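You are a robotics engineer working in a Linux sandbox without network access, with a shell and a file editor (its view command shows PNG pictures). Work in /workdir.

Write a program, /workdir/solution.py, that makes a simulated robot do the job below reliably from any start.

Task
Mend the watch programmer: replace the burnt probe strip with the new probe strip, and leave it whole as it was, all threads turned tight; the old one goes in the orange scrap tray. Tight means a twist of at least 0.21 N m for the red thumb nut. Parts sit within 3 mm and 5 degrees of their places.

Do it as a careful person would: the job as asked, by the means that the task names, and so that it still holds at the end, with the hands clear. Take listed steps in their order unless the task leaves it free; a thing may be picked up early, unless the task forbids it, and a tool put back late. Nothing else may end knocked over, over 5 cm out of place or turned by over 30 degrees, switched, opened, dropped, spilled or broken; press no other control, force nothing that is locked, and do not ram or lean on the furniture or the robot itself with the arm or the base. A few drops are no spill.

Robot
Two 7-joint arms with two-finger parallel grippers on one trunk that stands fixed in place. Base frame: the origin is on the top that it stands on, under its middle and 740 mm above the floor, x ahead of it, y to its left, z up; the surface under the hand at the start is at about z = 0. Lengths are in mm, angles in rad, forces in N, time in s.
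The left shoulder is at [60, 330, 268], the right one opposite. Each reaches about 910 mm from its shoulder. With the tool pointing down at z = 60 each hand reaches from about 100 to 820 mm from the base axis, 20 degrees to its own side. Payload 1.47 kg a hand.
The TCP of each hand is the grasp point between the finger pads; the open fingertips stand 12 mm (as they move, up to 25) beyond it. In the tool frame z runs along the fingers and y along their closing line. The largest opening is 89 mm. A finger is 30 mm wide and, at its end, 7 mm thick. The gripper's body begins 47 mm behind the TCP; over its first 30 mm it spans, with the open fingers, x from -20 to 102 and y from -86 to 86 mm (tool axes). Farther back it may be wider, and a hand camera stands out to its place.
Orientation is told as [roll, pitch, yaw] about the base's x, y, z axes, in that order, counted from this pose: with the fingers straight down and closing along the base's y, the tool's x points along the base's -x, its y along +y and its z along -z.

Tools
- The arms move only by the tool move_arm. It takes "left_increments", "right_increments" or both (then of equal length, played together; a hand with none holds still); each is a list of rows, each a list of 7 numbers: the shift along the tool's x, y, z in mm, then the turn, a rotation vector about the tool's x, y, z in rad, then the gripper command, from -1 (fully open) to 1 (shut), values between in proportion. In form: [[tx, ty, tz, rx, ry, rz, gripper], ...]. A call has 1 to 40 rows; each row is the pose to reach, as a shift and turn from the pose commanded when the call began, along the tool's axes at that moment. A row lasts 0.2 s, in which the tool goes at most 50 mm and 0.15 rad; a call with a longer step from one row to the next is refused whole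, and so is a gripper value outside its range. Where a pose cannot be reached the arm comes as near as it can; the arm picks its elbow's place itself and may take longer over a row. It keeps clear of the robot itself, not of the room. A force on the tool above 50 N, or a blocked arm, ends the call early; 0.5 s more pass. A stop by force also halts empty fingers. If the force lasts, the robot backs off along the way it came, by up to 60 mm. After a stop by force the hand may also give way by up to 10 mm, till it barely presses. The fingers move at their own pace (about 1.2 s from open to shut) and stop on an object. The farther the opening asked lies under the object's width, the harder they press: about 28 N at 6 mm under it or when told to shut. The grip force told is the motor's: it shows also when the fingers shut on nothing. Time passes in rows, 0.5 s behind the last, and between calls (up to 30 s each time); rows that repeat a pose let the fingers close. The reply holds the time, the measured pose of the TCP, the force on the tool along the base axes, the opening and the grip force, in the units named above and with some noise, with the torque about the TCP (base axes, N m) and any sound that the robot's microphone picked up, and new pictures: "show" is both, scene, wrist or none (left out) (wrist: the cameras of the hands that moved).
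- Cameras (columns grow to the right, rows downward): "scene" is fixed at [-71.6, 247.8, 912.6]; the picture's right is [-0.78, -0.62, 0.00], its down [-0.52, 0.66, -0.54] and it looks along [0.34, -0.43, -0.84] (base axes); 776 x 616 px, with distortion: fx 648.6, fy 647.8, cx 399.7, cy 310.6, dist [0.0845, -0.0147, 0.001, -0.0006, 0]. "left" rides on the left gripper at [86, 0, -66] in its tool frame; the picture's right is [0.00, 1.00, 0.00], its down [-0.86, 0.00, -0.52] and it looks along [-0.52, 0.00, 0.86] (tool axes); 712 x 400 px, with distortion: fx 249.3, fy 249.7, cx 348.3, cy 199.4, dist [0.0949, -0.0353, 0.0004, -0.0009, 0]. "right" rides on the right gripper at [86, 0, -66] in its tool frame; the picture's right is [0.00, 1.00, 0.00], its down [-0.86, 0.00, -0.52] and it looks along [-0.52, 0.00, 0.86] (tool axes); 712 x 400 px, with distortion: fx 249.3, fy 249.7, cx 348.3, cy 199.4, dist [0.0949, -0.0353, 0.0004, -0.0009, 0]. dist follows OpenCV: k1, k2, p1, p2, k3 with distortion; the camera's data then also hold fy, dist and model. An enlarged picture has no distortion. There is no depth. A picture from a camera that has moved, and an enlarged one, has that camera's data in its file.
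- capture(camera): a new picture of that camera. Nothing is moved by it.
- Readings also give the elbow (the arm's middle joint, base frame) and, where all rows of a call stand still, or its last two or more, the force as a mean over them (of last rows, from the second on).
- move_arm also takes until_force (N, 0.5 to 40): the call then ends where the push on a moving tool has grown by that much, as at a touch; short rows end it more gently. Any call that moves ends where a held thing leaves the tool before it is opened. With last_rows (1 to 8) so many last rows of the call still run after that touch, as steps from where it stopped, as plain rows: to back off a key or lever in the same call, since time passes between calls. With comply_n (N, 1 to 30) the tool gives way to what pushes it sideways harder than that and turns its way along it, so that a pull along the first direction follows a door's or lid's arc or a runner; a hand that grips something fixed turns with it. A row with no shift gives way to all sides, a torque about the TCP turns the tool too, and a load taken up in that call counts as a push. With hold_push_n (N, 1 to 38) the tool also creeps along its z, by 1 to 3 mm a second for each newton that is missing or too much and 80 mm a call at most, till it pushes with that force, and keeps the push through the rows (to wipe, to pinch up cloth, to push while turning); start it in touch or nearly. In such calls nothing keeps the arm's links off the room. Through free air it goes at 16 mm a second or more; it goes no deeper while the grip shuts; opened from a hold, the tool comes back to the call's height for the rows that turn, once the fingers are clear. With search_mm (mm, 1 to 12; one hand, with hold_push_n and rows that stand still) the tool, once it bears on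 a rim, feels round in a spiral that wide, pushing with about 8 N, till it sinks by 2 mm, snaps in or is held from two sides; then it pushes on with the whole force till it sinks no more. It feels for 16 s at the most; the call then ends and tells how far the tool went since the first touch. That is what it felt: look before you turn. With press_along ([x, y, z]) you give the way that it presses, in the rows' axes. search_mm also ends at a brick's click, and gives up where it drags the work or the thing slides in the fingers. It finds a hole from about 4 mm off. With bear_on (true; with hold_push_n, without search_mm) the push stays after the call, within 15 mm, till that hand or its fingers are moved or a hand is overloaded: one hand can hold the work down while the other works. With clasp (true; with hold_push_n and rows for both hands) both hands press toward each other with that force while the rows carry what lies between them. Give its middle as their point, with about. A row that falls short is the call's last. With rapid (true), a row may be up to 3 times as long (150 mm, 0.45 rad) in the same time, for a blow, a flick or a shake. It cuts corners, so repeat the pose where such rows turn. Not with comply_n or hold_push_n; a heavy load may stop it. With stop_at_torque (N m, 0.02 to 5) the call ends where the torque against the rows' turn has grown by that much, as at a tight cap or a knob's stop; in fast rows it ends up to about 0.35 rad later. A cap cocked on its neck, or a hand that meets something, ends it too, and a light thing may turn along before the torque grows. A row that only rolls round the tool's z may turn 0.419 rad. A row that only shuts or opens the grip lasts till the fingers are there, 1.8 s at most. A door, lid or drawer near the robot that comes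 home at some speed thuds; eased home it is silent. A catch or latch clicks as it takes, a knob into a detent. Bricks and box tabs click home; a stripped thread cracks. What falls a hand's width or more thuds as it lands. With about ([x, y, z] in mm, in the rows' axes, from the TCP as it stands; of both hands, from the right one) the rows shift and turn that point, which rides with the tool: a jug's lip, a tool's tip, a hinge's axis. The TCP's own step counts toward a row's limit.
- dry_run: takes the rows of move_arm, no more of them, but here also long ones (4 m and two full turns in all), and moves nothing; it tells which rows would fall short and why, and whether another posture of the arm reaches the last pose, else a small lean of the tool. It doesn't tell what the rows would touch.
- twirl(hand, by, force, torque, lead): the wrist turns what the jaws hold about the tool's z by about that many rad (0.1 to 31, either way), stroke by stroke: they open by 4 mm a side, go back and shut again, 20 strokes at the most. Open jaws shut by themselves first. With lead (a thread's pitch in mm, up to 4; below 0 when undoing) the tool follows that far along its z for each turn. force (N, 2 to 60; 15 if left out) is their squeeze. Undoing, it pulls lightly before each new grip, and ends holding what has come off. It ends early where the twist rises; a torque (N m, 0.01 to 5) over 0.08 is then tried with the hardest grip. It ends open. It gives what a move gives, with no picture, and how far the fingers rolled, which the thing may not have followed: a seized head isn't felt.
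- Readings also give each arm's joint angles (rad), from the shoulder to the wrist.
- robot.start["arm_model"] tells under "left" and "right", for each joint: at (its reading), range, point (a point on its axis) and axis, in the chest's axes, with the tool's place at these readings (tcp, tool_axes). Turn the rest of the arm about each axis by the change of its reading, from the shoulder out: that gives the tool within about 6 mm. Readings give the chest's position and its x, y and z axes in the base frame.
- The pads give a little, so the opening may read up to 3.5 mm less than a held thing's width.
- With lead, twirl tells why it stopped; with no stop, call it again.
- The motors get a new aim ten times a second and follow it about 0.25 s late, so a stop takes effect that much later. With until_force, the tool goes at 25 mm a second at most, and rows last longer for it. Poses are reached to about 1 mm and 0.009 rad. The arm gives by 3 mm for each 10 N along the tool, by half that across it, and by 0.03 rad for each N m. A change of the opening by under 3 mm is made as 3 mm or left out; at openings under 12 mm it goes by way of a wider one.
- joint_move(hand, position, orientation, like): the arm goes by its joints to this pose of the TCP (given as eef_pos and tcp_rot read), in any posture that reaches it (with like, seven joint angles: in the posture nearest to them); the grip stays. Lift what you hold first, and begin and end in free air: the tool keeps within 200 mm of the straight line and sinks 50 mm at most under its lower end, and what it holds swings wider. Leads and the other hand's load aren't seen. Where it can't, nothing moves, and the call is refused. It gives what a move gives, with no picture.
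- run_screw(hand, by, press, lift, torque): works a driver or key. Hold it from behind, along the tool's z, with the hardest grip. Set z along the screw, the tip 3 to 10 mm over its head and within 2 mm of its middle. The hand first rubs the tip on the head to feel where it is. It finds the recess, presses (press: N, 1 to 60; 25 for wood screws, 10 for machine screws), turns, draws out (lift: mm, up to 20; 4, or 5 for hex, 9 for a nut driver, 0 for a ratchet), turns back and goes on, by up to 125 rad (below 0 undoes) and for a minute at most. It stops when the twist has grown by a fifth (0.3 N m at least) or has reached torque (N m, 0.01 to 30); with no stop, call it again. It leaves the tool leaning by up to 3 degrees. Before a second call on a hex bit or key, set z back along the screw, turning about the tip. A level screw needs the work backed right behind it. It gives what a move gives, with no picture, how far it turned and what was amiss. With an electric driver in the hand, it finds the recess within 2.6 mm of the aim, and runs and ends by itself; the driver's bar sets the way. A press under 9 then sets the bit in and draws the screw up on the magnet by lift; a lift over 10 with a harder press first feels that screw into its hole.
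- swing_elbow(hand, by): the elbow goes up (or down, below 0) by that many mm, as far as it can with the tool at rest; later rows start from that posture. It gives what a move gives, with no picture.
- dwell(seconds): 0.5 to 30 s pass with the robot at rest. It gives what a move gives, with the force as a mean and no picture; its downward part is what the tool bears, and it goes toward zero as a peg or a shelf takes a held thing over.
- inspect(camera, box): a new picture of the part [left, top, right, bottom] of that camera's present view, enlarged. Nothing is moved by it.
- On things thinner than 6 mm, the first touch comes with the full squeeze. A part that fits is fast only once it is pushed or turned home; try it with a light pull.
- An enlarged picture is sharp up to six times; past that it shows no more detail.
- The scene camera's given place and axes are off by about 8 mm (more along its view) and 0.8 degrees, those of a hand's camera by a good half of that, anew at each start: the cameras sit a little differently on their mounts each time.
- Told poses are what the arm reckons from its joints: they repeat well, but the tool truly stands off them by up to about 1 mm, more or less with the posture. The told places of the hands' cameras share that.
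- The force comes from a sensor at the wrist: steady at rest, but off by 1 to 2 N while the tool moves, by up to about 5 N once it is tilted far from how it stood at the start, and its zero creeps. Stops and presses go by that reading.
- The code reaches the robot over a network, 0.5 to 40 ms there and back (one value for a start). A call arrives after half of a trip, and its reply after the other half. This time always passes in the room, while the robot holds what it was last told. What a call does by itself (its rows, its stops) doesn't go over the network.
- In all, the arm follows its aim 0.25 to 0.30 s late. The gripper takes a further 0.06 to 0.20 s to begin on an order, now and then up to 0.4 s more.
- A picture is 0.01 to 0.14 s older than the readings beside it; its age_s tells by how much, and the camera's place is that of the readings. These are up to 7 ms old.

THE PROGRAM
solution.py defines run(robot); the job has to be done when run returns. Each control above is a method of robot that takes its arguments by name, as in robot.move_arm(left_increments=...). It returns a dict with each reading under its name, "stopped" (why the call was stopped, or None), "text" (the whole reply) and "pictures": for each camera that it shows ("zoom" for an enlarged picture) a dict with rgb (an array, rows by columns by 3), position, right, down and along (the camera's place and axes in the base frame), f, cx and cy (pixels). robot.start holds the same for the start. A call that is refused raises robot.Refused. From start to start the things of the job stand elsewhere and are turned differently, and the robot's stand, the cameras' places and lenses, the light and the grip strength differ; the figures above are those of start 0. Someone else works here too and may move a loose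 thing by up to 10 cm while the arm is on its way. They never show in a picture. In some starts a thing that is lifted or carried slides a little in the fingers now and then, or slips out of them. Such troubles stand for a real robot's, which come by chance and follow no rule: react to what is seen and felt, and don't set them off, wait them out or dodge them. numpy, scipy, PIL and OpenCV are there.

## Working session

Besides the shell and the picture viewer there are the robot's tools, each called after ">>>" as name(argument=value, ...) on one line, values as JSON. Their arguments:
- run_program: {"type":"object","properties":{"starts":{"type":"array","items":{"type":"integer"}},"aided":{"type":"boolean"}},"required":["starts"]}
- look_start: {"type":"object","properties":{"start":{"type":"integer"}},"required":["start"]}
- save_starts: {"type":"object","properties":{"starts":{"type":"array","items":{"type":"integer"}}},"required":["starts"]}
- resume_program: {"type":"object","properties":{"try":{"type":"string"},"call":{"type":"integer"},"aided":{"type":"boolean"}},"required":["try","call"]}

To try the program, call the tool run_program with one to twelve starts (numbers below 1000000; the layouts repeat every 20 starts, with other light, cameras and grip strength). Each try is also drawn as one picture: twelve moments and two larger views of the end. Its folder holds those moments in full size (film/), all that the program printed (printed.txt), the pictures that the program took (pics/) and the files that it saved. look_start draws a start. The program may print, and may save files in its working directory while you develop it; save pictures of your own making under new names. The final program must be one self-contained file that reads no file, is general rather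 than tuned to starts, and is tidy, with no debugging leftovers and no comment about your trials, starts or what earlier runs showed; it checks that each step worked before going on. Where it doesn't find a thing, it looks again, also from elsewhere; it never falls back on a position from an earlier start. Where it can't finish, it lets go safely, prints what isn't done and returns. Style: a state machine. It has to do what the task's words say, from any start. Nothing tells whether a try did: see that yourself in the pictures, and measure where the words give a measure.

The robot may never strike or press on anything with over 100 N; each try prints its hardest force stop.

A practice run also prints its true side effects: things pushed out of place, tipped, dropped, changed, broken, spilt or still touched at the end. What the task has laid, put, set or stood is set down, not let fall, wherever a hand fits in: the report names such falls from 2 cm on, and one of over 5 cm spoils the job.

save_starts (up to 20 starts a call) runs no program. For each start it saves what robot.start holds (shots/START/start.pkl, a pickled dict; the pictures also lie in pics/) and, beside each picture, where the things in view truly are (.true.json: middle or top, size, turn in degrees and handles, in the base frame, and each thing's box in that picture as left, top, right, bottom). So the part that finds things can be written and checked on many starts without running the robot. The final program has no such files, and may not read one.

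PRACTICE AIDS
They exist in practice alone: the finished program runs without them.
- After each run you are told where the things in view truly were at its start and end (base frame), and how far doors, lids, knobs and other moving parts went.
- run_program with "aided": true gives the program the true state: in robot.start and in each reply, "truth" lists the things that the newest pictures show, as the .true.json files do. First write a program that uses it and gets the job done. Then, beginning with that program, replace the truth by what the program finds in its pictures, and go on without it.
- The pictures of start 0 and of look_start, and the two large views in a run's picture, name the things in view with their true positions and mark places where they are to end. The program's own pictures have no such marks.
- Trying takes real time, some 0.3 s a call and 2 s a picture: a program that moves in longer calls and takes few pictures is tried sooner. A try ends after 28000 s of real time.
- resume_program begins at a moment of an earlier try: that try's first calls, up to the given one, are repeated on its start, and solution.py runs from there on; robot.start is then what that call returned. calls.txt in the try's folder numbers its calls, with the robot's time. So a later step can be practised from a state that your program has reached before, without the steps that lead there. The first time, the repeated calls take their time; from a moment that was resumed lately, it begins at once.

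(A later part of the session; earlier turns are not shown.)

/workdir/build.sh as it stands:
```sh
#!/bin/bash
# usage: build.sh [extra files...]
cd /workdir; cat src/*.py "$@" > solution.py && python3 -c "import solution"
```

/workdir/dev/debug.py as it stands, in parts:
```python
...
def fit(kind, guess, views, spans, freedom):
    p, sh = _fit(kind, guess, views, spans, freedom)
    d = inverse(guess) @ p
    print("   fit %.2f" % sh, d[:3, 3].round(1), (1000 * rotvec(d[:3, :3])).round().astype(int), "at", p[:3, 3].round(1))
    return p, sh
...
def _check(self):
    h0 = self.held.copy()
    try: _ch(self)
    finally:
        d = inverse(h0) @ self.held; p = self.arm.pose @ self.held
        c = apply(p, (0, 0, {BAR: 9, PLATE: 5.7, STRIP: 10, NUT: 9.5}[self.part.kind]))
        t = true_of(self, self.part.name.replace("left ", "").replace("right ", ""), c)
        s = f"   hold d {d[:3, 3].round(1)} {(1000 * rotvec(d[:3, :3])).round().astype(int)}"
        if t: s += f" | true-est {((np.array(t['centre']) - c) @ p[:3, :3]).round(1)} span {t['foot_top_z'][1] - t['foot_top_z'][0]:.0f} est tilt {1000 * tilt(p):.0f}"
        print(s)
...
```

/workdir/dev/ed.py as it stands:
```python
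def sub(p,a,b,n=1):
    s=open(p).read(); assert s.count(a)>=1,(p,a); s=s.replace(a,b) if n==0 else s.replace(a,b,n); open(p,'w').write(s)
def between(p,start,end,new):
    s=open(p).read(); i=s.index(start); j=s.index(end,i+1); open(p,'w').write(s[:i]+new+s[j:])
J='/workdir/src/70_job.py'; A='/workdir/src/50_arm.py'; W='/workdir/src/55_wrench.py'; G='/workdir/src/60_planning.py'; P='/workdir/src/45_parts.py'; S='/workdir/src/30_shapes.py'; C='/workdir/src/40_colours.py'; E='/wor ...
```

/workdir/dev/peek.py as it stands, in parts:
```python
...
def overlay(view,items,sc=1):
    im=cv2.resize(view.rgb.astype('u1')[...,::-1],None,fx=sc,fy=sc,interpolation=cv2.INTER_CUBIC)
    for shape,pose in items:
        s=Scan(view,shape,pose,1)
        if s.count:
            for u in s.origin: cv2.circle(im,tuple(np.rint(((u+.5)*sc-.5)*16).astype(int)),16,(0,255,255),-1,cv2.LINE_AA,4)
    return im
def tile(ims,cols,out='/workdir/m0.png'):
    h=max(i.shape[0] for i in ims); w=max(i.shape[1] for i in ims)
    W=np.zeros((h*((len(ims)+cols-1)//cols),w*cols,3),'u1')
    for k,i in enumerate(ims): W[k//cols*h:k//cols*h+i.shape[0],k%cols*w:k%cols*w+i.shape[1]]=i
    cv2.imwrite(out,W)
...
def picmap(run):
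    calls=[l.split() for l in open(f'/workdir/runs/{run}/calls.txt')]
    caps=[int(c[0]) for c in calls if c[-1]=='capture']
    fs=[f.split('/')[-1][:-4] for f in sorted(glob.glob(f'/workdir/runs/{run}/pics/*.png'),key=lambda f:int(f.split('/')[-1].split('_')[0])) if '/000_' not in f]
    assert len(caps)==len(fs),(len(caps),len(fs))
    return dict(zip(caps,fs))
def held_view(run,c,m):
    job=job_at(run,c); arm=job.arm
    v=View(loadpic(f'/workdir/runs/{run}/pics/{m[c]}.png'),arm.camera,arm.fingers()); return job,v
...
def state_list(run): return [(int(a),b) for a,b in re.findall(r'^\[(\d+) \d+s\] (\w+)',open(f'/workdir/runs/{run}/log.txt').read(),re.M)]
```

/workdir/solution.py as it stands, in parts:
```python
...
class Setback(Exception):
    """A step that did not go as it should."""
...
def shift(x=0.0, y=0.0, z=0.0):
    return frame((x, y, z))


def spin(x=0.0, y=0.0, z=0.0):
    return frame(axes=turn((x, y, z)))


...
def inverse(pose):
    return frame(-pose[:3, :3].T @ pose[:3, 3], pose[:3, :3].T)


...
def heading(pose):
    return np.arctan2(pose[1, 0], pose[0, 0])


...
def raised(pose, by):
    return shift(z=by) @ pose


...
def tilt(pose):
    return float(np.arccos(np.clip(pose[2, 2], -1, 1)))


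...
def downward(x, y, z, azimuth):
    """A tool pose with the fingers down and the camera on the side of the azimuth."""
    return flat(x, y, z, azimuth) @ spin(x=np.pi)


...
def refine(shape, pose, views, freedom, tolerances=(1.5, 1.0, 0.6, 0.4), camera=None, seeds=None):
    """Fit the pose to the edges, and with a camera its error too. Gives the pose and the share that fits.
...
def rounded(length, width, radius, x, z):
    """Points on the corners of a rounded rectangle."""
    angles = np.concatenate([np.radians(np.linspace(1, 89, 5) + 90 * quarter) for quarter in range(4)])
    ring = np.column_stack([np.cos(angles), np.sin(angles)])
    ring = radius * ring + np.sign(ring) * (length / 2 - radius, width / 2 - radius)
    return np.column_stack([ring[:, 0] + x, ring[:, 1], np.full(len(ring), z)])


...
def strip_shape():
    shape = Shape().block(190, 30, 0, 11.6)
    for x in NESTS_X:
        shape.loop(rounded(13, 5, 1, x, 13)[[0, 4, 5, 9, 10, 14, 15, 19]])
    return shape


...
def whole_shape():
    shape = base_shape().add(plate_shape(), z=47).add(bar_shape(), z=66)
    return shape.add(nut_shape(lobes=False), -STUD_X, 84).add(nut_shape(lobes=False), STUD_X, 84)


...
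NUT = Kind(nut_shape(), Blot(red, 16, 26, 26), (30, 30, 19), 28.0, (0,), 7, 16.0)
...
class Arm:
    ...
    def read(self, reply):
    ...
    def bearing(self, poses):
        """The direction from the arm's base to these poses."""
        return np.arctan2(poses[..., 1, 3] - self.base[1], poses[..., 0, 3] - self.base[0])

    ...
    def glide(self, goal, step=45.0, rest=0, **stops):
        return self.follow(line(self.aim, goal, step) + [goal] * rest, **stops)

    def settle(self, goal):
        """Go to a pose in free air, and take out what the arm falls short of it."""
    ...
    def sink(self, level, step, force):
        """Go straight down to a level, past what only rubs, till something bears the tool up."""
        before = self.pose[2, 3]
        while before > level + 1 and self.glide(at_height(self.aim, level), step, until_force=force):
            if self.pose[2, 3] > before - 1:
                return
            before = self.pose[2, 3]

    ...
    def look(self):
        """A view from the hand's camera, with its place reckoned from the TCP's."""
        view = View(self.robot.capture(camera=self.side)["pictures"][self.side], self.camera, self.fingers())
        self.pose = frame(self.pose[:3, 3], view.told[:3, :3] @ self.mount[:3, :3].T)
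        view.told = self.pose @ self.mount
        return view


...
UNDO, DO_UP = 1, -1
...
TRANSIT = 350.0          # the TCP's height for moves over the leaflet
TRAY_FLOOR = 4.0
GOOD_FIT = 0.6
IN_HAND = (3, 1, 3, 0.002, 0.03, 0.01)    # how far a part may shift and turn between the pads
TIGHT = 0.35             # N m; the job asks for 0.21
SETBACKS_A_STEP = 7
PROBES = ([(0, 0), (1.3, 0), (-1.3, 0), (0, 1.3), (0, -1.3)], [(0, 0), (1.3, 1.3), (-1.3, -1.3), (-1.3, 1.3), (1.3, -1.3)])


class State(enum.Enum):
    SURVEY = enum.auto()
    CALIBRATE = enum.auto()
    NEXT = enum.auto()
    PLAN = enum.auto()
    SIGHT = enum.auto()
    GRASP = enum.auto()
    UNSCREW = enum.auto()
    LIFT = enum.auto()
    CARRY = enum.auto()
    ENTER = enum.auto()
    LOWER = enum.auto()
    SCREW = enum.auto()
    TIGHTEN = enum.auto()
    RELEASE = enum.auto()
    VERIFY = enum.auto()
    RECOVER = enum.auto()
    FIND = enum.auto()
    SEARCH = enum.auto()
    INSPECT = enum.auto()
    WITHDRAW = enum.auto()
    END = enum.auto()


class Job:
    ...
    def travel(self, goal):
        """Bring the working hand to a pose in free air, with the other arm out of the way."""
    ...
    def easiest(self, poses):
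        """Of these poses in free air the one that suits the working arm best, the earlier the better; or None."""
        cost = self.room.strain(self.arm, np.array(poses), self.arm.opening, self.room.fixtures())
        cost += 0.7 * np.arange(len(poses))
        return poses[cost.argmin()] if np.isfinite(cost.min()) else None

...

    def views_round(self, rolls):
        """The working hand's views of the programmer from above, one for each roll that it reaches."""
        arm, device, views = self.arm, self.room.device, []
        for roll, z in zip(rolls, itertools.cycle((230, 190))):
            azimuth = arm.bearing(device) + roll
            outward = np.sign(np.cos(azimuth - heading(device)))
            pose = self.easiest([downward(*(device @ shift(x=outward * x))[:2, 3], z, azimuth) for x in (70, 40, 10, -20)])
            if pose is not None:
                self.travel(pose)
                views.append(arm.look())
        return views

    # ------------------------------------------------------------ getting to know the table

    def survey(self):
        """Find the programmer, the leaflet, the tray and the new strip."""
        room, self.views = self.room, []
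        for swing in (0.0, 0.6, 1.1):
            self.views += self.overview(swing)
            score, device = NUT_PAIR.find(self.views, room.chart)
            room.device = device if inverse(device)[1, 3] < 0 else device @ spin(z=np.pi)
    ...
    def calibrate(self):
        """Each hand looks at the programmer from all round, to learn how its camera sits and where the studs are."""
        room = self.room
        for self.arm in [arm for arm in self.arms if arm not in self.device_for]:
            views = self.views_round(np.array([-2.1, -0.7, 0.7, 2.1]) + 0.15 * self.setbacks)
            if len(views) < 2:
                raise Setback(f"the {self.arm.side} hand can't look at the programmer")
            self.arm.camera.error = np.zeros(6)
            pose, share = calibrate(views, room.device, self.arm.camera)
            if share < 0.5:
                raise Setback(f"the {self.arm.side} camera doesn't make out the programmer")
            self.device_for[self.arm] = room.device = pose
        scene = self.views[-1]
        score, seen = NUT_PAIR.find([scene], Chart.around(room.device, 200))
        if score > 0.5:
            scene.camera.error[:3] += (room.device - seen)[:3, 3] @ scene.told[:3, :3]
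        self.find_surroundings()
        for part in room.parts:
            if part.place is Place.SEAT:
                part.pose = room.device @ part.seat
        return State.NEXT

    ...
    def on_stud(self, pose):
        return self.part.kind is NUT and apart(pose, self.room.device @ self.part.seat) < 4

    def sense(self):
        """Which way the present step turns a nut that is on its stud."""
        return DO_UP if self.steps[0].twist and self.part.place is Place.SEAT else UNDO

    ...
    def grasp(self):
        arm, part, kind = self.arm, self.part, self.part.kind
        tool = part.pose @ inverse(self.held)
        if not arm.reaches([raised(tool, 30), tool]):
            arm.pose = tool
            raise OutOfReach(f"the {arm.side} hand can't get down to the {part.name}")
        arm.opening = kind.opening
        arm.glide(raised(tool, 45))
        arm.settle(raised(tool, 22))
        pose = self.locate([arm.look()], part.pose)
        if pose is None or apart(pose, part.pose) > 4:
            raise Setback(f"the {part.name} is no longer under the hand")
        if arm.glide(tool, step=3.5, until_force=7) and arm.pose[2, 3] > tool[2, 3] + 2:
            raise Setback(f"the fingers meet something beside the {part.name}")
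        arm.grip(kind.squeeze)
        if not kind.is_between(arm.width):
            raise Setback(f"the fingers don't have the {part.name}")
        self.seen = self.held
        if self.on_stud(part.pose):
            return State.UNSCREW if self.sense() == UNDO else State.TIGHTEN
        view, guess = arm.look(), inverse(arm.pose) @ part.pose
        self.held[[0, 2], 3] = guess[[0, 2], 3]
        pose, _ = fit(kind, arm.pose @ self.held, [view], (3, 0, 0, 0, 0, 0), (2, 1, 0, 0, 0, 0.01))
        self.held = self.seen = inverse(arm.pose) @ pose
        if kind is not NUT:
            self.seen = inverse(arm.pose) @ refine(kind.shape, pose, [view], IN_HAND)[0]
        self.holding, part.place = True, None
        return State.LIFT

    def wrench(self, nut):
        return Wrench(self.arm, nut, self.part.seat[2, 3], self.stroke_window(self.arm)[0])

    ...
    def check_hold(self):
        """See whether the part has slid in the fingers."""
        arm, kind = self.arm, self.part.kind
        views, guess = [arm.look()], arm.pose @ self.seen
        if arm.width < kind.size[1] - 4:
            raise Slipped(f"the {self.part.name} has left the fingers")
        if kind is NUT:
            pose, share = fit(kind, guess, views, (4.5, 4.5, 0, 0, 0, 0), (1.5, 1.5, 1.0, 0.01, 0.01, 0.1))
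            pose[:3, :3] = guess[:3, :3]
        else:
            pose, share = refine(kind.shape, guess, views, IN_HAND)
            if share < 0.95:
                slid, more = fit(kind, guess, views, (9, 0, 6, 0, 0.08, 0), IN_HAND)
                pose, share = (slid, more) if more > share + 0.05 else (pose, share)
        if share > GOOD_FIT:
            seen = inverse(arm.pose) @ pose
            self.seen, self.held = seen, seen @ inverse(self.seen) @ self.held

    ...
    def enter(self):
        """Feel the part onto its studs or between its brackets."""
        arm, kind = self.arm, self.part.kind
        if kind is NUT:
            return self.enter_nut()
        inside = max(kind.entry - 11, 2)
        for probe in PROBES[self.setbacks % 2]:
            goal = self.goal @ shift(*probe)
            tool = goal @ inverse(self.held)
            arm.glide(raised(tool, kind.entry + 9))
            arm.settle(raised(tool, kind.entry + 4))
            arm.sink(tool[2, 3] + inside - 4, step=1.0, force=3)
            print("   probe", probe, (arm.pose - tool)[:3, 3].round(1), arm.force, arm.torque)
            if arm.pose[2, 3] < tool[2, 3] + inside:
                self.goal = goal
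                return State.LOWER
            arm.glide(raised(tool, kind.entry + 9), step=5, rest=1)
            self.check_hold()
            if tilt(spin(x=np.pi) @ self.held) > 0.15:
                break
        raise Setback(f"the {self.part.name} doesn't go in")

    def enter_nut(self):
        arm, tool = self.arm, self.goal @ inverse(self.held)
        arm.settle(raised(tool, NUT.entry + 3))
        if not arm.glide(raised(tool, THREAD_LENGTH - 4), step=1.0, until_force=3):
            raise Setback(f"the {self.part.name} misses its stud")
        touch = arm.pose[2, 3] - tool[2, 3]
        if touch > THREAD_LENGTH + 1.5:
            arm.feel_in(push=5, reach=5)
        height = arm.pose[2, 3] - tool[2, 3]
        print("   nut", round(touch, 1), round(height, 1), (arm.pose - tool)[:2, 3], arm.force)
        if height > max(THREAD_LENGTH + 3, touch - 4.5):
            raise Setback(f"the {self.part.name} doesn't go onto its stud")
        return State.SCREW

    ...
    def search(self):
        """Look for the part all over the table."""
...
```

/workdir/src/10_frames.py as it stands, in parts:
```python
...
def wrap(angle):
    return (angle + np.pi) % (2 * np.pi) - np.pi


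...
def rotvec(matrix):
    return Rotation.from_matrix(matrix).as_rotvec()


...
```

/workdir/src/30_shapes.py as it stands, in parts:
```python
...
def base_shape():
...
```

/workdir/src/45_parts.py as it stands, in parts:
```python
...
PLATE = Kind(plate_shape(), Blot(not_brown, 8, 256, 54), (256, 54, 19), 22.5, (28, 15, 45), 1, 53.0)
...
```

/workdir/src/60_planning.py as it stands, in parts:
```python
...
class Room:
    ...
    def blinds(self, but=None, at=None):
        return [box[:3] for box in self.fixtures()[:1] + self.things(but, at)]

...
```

View /workdir/m0.png

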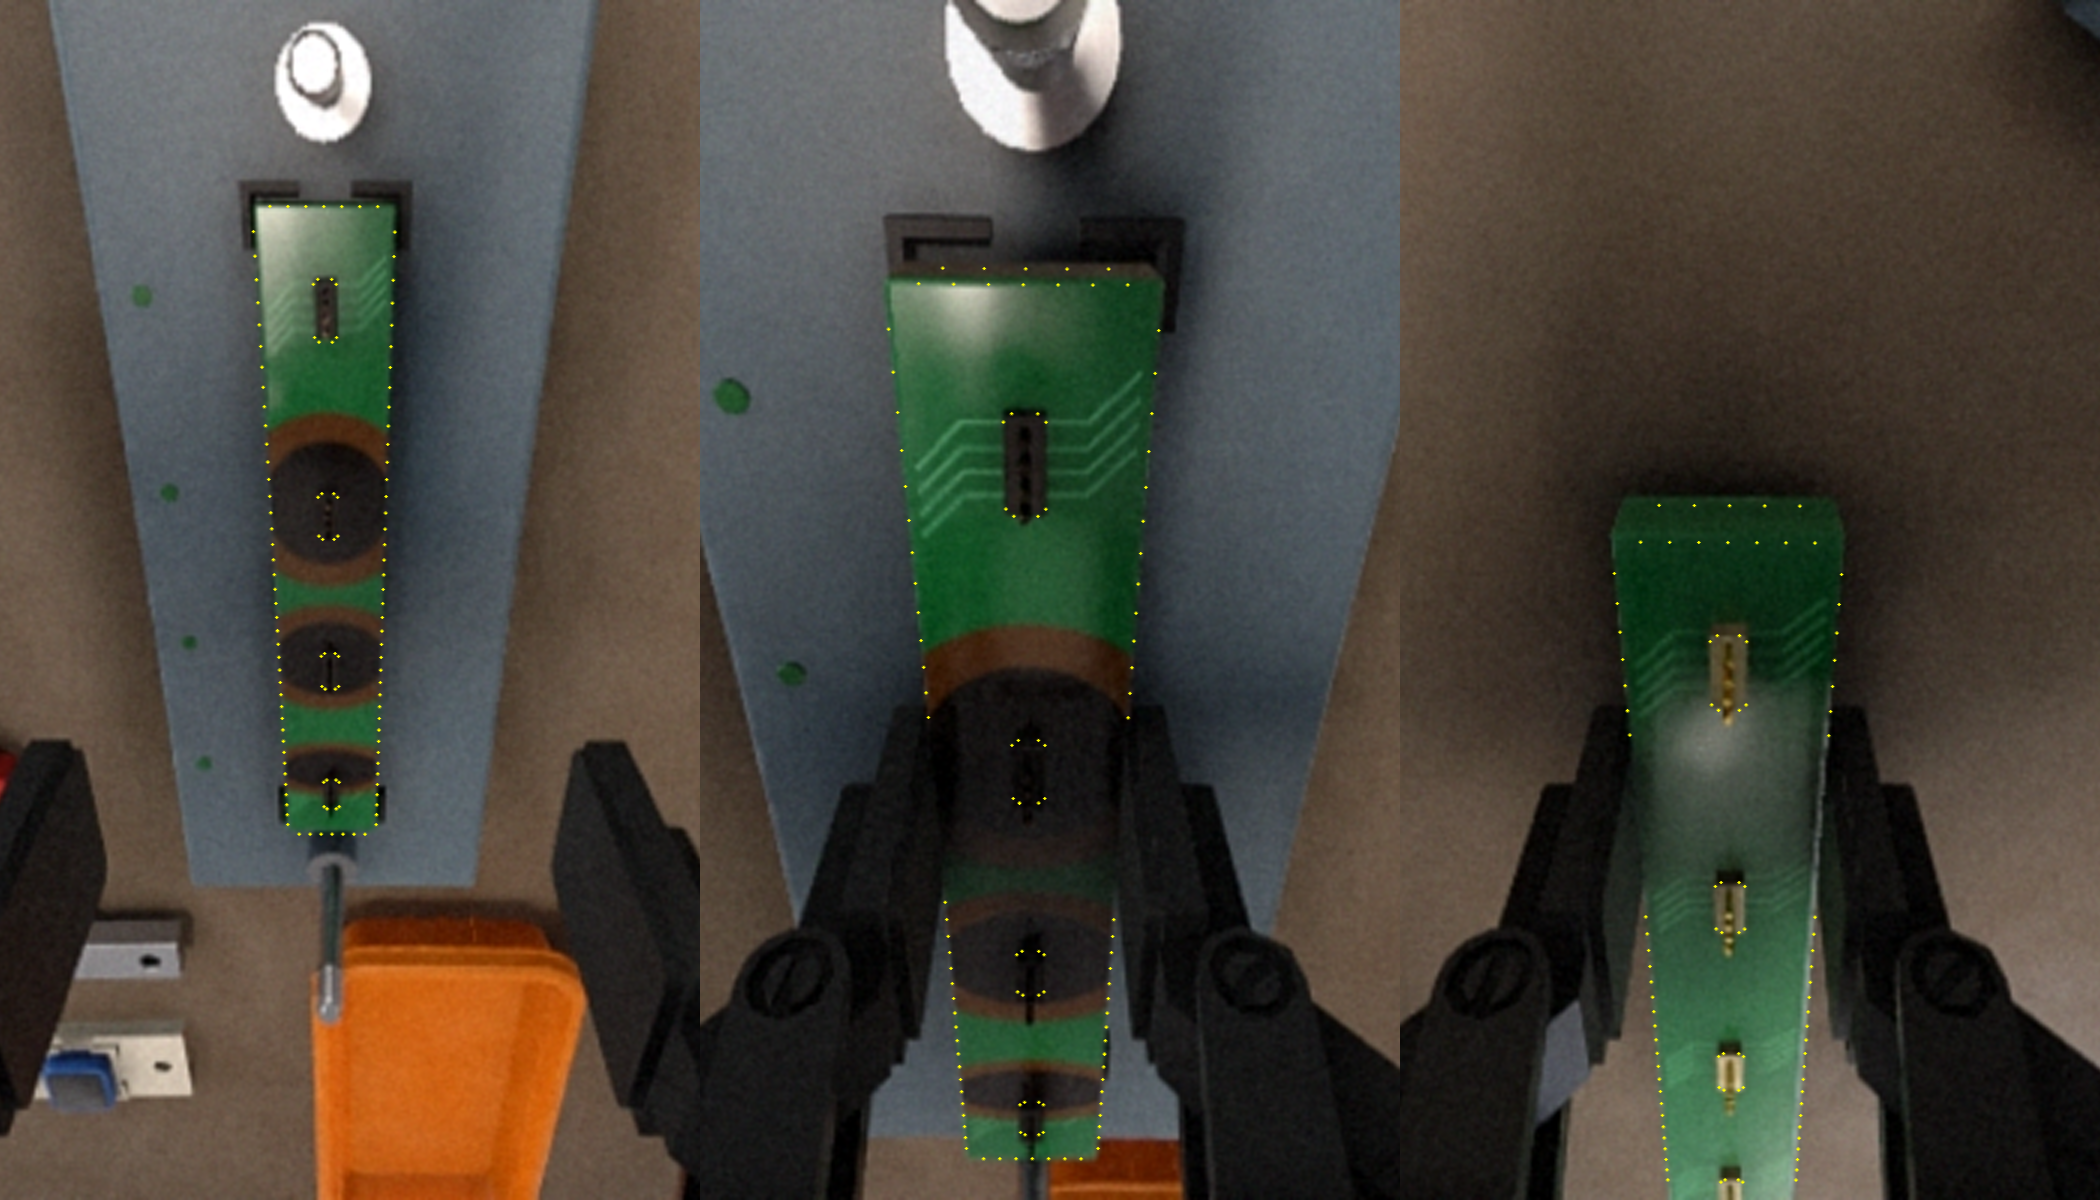

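```bash
cd /workdir && python3 - <<'E'
exec(open('/workdir/dev/ed.py').read())
sub(S,"rounded(13, 5, 1, x, 13)","rounded(13, 5, 1, x, 14.3)")
between(J,"PROBES = ","\n\nclass State",'''PROBES = ([(0, 0), (1, 0), (-1, 0), (0, 1), (0, -1), (2, 0), (-2, 0)],
          [(0, 0), (1.2, 1.2), (-1.2, -1.2), (-1.2, 1.2), (1.2, -1.2), (0, 2), (0, -2)])
''')
between(J,"        inside = max(kind.entry","    def enter_nut",'''        height, inside = kind.entry, max(kind.entry - STUD_NECK - 4.5, 2)
        for probe in PROBES[self.setbacks % 2]:
            goal = self.goal @ shift(*probe)
            tool = goal @ inverse(self.held)
            arm.settle(raised(tool, height + 4))
            arm.sink(tool[2, 3] + inside - 3, step=1.0, force=3)
            print("   probe", probe, (arm.pose - tool)[:3, 3].round(1), arm.force, arm.torque)
            height = arm.pose[2, 3] - tool[2, 3]
            if height < inside:
                self.goal = goal
                return State.LOWER
            arm.glide(raised(arm.aim, 5), rest=1)
            self.check_hold()
            if tilt(spin(x=np.pi) @ self.held) > 0.15:
                break
        raise Setback(f"the {self.part.name} doesn't go in")

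''')
sub(J,"TRAY_FLOOR = 4.0\n","TRAY_FLOOR = 4.0\nSTUD_NECK = 16.0         # a stud's threaded end; below it the stud is thicker\n")
between(J,"    def views_round(","    # ------------------------------------------------------------ getting to know",'''    def views_from(self, choices):
        """The working hand's views, each from the easiest of some poses, as far as it reaches them."""
        views = []
        for poses in choices:
            if (pose := self.easiest(poses)) is not None:
                self.travel(pose)
                views.append(self.arm.look())
        return views

    def views_round(self, rolls):
        """Views of the whole programmer from above, one for each roll."""
        device, choices = self.room.device, []
        for roll, z in zip(rolls, itertools.cycle((230, 190))):
            azimuth = self.arm.bearing(device) + roll
            outward = np.sign(np.cos(azimuth - heading(device)))
            choices.append([downward(*(device @ shift(x=outward * x))[:2, 3], z, azimuth) for x in (70, 40, 10, -20)])
        return self.views_from(choices)

    def views_close(self):
        """Views straight down on the nuts, from where the hand will be when it brings the long parts."""
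        ends = [self.room.device @ spin(z=side) for side in (0, np.pi)]
        poses = [downward(*(end @ shift(x=40))[:2, 3], 135, heading(end)) for end in ends]
        return self.views_from([pose] for pose in sorted(poses, key=self.arm.roll, reverse=True))

''')
sub(J,'''            self.device_for[self.arm] = room.device = pose
''','''            room.device = pose
            self.device_for[self.arm], _ = refine(whole_shape(), pose, views + 2 * self.views_close(),
                                                  (3, 3, 0, 0, 0, 0.02), camera=self.arm.camera)
            print("   near", self.arm.camera.error[:3], (1000 * self.arm.camera.error[3:]).round(), self.device_for[self.arm][:2, 3], heading(self.device_for[self.arm]))
''')
between(J,"        self.seen = self.held\n","    def wrench(",'''        if self.on_stud(part.pose) and self.sense() == DO_UP:
            return State.TIGHTEN
        self.learn_hold()
        if self.on_stud(part.pose):
            return State.UNSCREW
        self.holding, part.place = True, None
        return State.LIFT

    def learn_hold(self):
        """See how the part sits in the fingers while it still rests, as its height and pitch are known then."""
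        arm, kind = self.arm, self.part.kind
        views, guess = [arm.look()], self.held.copy()
        guess[[0, 2], 3] = (inverse(arm.pose) @ self.part.pose)[[0, 2], 3]
        pose, _ = fit(kind, arm.pose @ guess, views, (3, 0, 0, 0, 0, 0) if kind is not NUT else (3, 3, 0, 0, 0, 0),
                      (2, 1, 0, 0, 0, 0.01) if kind is not NUT else (1.5, 1.5, 0, 0, 0, 0.1))
        seen, _ = refine(kind.shape, pose, views, IN_HAND if kind is not NUT else NUT_IN_HAND)
        if kind is NUT:
            pose[:3, :3] = seen[:3, :3] = (arm.pose @ guess)[:3, :3]
        self.held, self.seen = inverse(arm.pose) @ pose, inverse(arm.pose) @ seen

''')
sub(J,"(4.5, 4.5, 0, 0, 0, 0), (1.5, 1.5, 1.0, 0.01, 0.01, 0.1))","(4.5, 4.5, 0, 0, 0, 0), NUT_IN_HAND)")
sub(J,"SETBACKS_A_STEP = 7\n","SETBACKS_A_STEP = 7\nNUT_IN_HAND = (1.5, 1.5, 1.0, 0.01, 0.01, 0.1)\n")
sub(D,'''((np.array(t['centre']) - c) @ p[:3, :3])''','''((np.array(t['centre']) - c) @ self.arm.pose[:3, :3])''')
E
cat > dev/st.py <<'E'
import sys,glob,re,numpy as np
np.set_printoptions(precision=1,suppress=True)
for d in sorted(glob.glob(f'/workdir/runs/{sys.argv[1]}_start*'),key=lambda d:int(d.split('start')[1])):
    part=side=None; B={}; ev=[]
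    for l in open(d+'/log.txt'):
        m=re.search(r'SIGHT (.*?) (left|right) tool',l)
        if m: part,side=m.group(1).split()[-1],m.group(2)
        m=re.search(r'true-est \[(.*?)\]',l)
        if m: B.setdefault(side[0]+':'+part,[]).append(np.array(m.group(1).split(),float))
        m=re.search(r'probe \(.*\) \[(.*?)\]',l)
        if m: ev.append(f'{part[0]}{float(m.group(1).split()[2]):.0f}')
        m=re.search(r'   nut (\S+) (\S+)',l)
        if m: ev.append(f'n{float(m.group(1)):.0f}')
        m=re.search(r'stands (\S+) N',l)
        if m: ev.append(m.group(1))
    print(d.split('start')[1],' '.join(ev),'|',' '.join(f'{k}{np.median(v,0)}' for k,v in B.items()))
E
./build.sh dev/debug.py; python3 -c "import ast;ast.parse(open('/workdir/solution.py').read())"
```

```text
(no output)
```

>>> run_program(starts=[18,1], aided=true)

```text
start 18: the program ran to its end; ended at 916 s after 561 calls; force stops 0; side effects: none; picture: runs/029_start18/film.png
truly, at the start (base frame, mm): new probe strip middle [219.0, 302.0, 10.0], turned -135.0 degrees; nest plate middle [330.0, 45.0, 53.0], turned -90.0 degrees; clamp bar middle [330.0, 45.0, 75.0], turned -90.0 degrees; blue watch module middle [330.0, 120.0, 60.0], turned -90.0 degrees; blue watch module middle [330.0, 70.0, 60.0], turned -90.0 degrees; blue watch module middle [330.0, 20.0, 60.0], turned -90.0 degrees; blue watch module middle [330.0, -30.0, 60.0], turned -90.0 degrees; red thumb nut middle [330.0, 160.0, 93.0], turned -90.0 degrees; red thumb nut middle [330.0, -70.0, 93.0], turned -90.0 degrees; orange scrap tray top [380.0, -275.0, 4.0], turned -90.0 degrees; leaflet middle [493.0, 93.0, 133.0], turned -92.0 degrees; orange scrap tray middle [380.0, -275.0, 17.0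], turned -90.0 degrees
truly, at the end (base frame, mm): nest plate middle [330.0, 44.0, 53.0], turned -90.0 degrees; clamp bar middle [331.0, 45.0, 75.0], turned -90.0 degrees; blue watch module middle [330.0, 119.0, 60.0], turned -90.0 degrees; blue watch module middle [331.0, 69.0, 60.0], turned -90.0 degrees; blue watch module middle [331.0, 19.0, 60.0], turned -90.0 degrees; blue watch module middle [331.0, -31.0, 60.0], turned -90.0 degrees; red thumb nut middle [330.0, 160.0, 93.0], turned 125.0 degrees; red thumb nut middle [330.0, -70.0, 93.0], turned 45.0 degrees; burnt probe strip middle [379.0, -274.0, 14.0], turned -90.0 degrees; orange scrap tray top [380.0, -275.0, 4.0], turned -90.0 degrees
Setback in ENTER: the nest plate doesn't go in
SUMMARY calls 561 clock 916 left []

start 1: the program ran to its end; ended at 875 s after 514 calls; force stops 0; side effects: none; picture: runs/029_start1/film.png
truly, at the start (base frame, mm): new probe strip middle [269.0, 228.0, 10.0], turned -36.0 degrees; nest plate middle [280.0, -55.0, 53.0], turned -90.0 degrees; clamp bar middle [280.0, -55.0, 75.0], turned -90.0 degrees; blue watch module middle [280.0, 20.0, 60.0], turned -90.0 degrees; blue watch module middle [280.0, -30.0, 60.0], turned -90.0 degrees; blue watch module middle [280.0, -80.0, 60.0], turned -90.0 degrees; blue watch module middle [280.0, -130.0, 60.0], turned -90.0 degrees; red thumb nut middle [280.0, 60.0, 93.0], turned -90.0 degrees; red thumb nut middle [280.0, -170.0, 93.0], turned -90.0 degrees; orange scrap tray top [330.0, -375.0, 4.0], turned -90.0 degrees; leaflet middle [545.0, 24.0, 133.0], turned -88.0 degrees; orange scrap tray middle [330.0, -375.0, 17.0], turned -90.0 degrees
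truly, at the end (base frame, mm): nest plate middle [280.0, -55.0, 53.0], turned -90.0 degrees; clamp bar middle [281.0, -55.0, 75.0], turned -90.0 degrees; blue watch module middle [281.0, 20.0, 60.0], turned -90.0 degrees; blue watch module middle [280.0, -30.0, 60.0], turned -90.0 degrees; blue watch module middle [280.0, -80.0, 60.0], turned -90.0 degrees; blue watch module middle [280.0, -131.0, 60.0], turned -90.0 degrees; red thumb nut middle [280.0, 60.0, 93.0], turned 97.0 degrees; red thumb nut middle [280.0, -170.0, 93.0], turned 98.0 degrees; burnt probe strip middle [332.0, -376.0, 14.0], turned 90.0 degrees; orange scrap tray top [330.0, -375.0, 4.0], turned -90.0 degrees
Setback in CARRY: it slipped out of the left hand
SUMMARY calls 514 clock 875 left []
```

```bash
cd /workdir; python3 dev/st.py 029; grep -E "cal |near" runs/029_start*/log.txt | cut -c1-130; grep -n -B24 "plate doesn't go in" runs/029_start18/log.txt | cut -c1-140; grep -n -B6 -A14 "Setback in CARRY" runs/029_start1/log.txt | cut -c1-170
```

```text
1 s0 p30 b3 n7 n7 0.37 0.43 | r:nut[-0.1 -0.1 -0.1] l:bar[ 1.4  0.3 -0.3] l:plate[ 0.8  0.  -0.2] r:strip[ 1.3 -0.4  0.1] l:strip[1.6 0.2 0.6] l:nut[ 0.2 -0.  -0.5]
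18 s0 p37 p37 p35 p39 p36 p38 p42 p30 b3 n7 n7 0.36 0.37 | l:nut[-0.6  0.   0.4] l:bar[ 1.1  0.2 -0.4] l:plate[ 1.   0.5 -0.4] r:strip[ 0.1 -0.2 -1.1] l:strip[0.8 0.2 0.1]
runs/029_start1/log.txt:   cal 0.71 n=4 [ 5.38  0.52 15.15] [  7. -12.   2.] [280.25 -53.65] -1.5737
runs/029_start1/log.txt:   near [ 4.33 -0.02 14.85] [ 5. -8.  1.] [280.33 -53.85] -1.5710477826367237
runs/029_start1/log.txt:   cal 0.80 n=4 [-0.72  0.11  2.25] [ 0. -2.  6.] [279.57 -54.94] -1.5718
runs/029_start1/log.txt:   near [-0.24 -0.24  2.64] [-1. -4.  6.] [279.58 -54.92] -1.5726474790629879
runs/029_start18/log.txt:   cal 0.72 n=4 [ 3.64  2.94 -5.1 ] [-1.  0.  9.] [330.41  45.6 ] -1.5679
runs/029_start18/log.txt:   near [ 4.07  1.86 -4.51] [-6. -1. 10.] [330.46  45.62] -1.5700626188675513
runs/029_start18/log.txt:   cal 0.71 n=4 [ 1.69 -0.46  4.18] [ 4. -4. -1.] [330.38  45.42] -1.5657
runs/029_start18/log.txt:   near [ 3.04 -1.53  4.93] [-1. -9.  4.] [329.99  45.51] -1.5707899371673928
126-   fit 0.88 [-0.  -0.  -0.2] [ 0 -1  0] at [330.6  45.4 111.8]
127-   hold d [-0.  -0.  -0.2] [ 0 -1  0] | true-est [ 1.3  0.6 -0.3] span 13 est tilt 3
128-[247 436s] ENTER  
129-   probe (0, 0) [-0.4 -0.3 37. ] [ 0.6 -0.1 -2.3] [-0.05  0.05  0.02]
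130-   fit 0.86 [-0.1 -0.   0.1] [0 2 0] at [330.4  45.3  88.8]
131-   hold d [-0.1 -0.   0.1] [0 2 0] | true-est [ 1.2  0.3 -0.4] span 12 est tilt 9
132-   probe (1, 0) [-0.2  0.2 37.2] [ 0.2  0.8 -2.3] [-0.1   0.05  0.02]
133-   fit 0.88 [-0.  -0.  -0.1] [ 0 -2  0] at [330.4  45.2  88.8]
134-   hold d [-0.  -0.  -0.1] [ 0 -2  0] | true-est [ 1.   0.5 -0.3] span 12 est tilt 1
135-   probe (-1, 0) [-0.3 -0.3 35.2] [ 0.6  0.  -2.4] [-0.07  0.07  0.01]
136-   fit 0.89 [0.1 0.  0.2] [0 7 0] at [330.5  46.3  87.2]
137-   hold d [0.1 0.  0.2] [0 7 0] | true-est [1.1 0.5 0.1] span 14 est tilt 8
138-   probe (0, 1) [-0.  -0.7 38.8] [-0.5  1.  -2.3] [-0.12  0.02  0.03]
139-   fit 0.87 [-0.  0.  0.] [0 0 0] at [331.5  45.1  90.3]
140-   hold d [-0.  0.  0.] [0 0 0] | true-est [ 1.   0.5 -0.8] span 13 est tilt 9
141-   probe (0, -1) [-0.   0.3 36.3] [ 1.9 -0.4 -2.5] [-0.07  0.05  0.01]
142-   fit 0.87 [ 0.1 -0.  -0.1] [ 0 -5  0] at [329.3  46.1  87.5]
143-   hold d [ 0.1 -0.  -0.1] [ 0 -5  0] | true-est [ 1.   0.3 -0.6] span 13 est tilt 8
144-   probe (2, 0) [ 0.1  1.1 38.1] [ 0.4  0.2 -2.2] [-0.07  0.06  0.02]
145-   fit 0.87 [-0.1  0.  -0.1] [ 0 -1  0] at [330.9  45.4  89.5]
146-   hold d [-0.1  0.  -0.1] [ 0 -1  0] | true-est [ 1.2  0.9 -0.6] span 14 est tilt 8
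147-   probe (-2, 0) [-0.  -0.8 41.8] [ 0.9 -3.6 -3. ] [-0.17  0.06  0.03]
148-   fit 0.88 [ 0.1 -0.   0. ] [0 0 0] at [330.2  47.   92.8]
149-   hold d [ 0.1 -0.   0. ] [0 0 0] | true-est [ 0.9  0.2 -0.3] span 14 est tilt 11
150:Setback in ENTER: the nest plate doesn't go in
143-   fit 0.94 [1.1 0.  0. ] [ 0  0 -1] at [283.4 340.8  -0. ]
144-[271 480s] LIFT  
145-   fit 0.94 [-0.  0. -0.] [0 0 0] at [283.1 340.9  12.2]
146-   hold d [-0.  0. -0.] [0 0 0] | true-est [ 1.1 -0.  -0.8] span 18 est tilt 2
147-[273 482s] CARRY  
148-   !! 274 stopped in row 8 (left hand): the held thing left the tool; the commanded pose is now the measured one
149:Setback in CARRY: it slipped out of the left hand
150-[274 484s] RECOVER  
151-[276 487s] FIND  
152-   fit 0.19 [ 6.1 -1.4  0. ] [ 0  0 57] at [286.4 223.4   0. ]
153-   fit 0.65 [ 4.1 -1.9  0. ] [  0   0 -19] at [285.9 279.1   0. ]
154-[279 488s] SIGHT clamp bar left tool [30. -0.] roll -0.7 -> SEAT [280. -54.] -90 roll -0.5
155-   fit 0.73 [-0.5  0.   0. ] [0 0 1] at [285.7 279.5   0. ]
156-   fit 0.69 [-1.3 -0.7 -0. ] [  0   0 -18] at [281.6 285.8  -0. ]
157-[281 490s] GRASP  
158-   fit 0.94 [ 0.9 -0.2  0. ] [0 0 0] at [286.  278.6  -0. ]
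159-   fit 0.94 [0.5 0.  0. ] [ 0  0 -4] at [285.5 278.8   0. ]
160-[290 498s] LIFT  
161-   fit 0.94 [-0.  -0.  -0.1] [0 1 0] at [286.  278.5  11.7]
162-   hold d [-0.  -0.  -0.1] [0 1 0] | true-est [ 0.8 -0.6 -0.3] span 18 est tilt 5
163-[292 499s] CARRY  
```

```bash
cd /workdir && cat > dev/p1.py <<'E'
exec(open('/workdir/dev/peek.py').read())
run='029_start18'; m=picmap(run); L=state_list(run); ims=[]
job,v=held_view(run,247,m); v.told=job.arm.pose@job.arm.mount; arm=job.arm
D=job.device_for[arm]
print(job.held.round(3),job.seen.round(3))
ims.append(overlay(v,[(PLATE.shape,arm.pose@job.held)],3)[:,500:1600])
v.blinds.append((arm.pose@job.held,*PLATE.box))
ims.append(overlay(v,[(base_shape(),D)],3)[:,500:1600])
p,s=refine(base_shape(),D,[v],(2,2,2,0,0,.01)); d=inverse(D)@p; print(s,d[:3,3],1e3*rotvec(d[:3,:3]))
print('plate vs device yaw',1e3*wrap(heading(arm.pose@job.held)-heading(p)))
tile(ims,2)
E
python3 dev/p1.py
```

```text
[[  1.    -0.    -0.   -27.69]
 [ -0.    -1.    -0.     0.1 ]
 [ -0.     0.    -1.    22.11]
 [  0.     0.     0.     1.  ]] [[  1.    -0.     0.   -27.85]
 [ -0.    -1.    -0.     0.11]
 [  0.     0.    -1.    22.29]
 [  0.     0.     0.     1.  ]]
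0.0 [0. 0. 0.] [0. 0. 0.]
plate vs device yaw 1.2714199175900553
```

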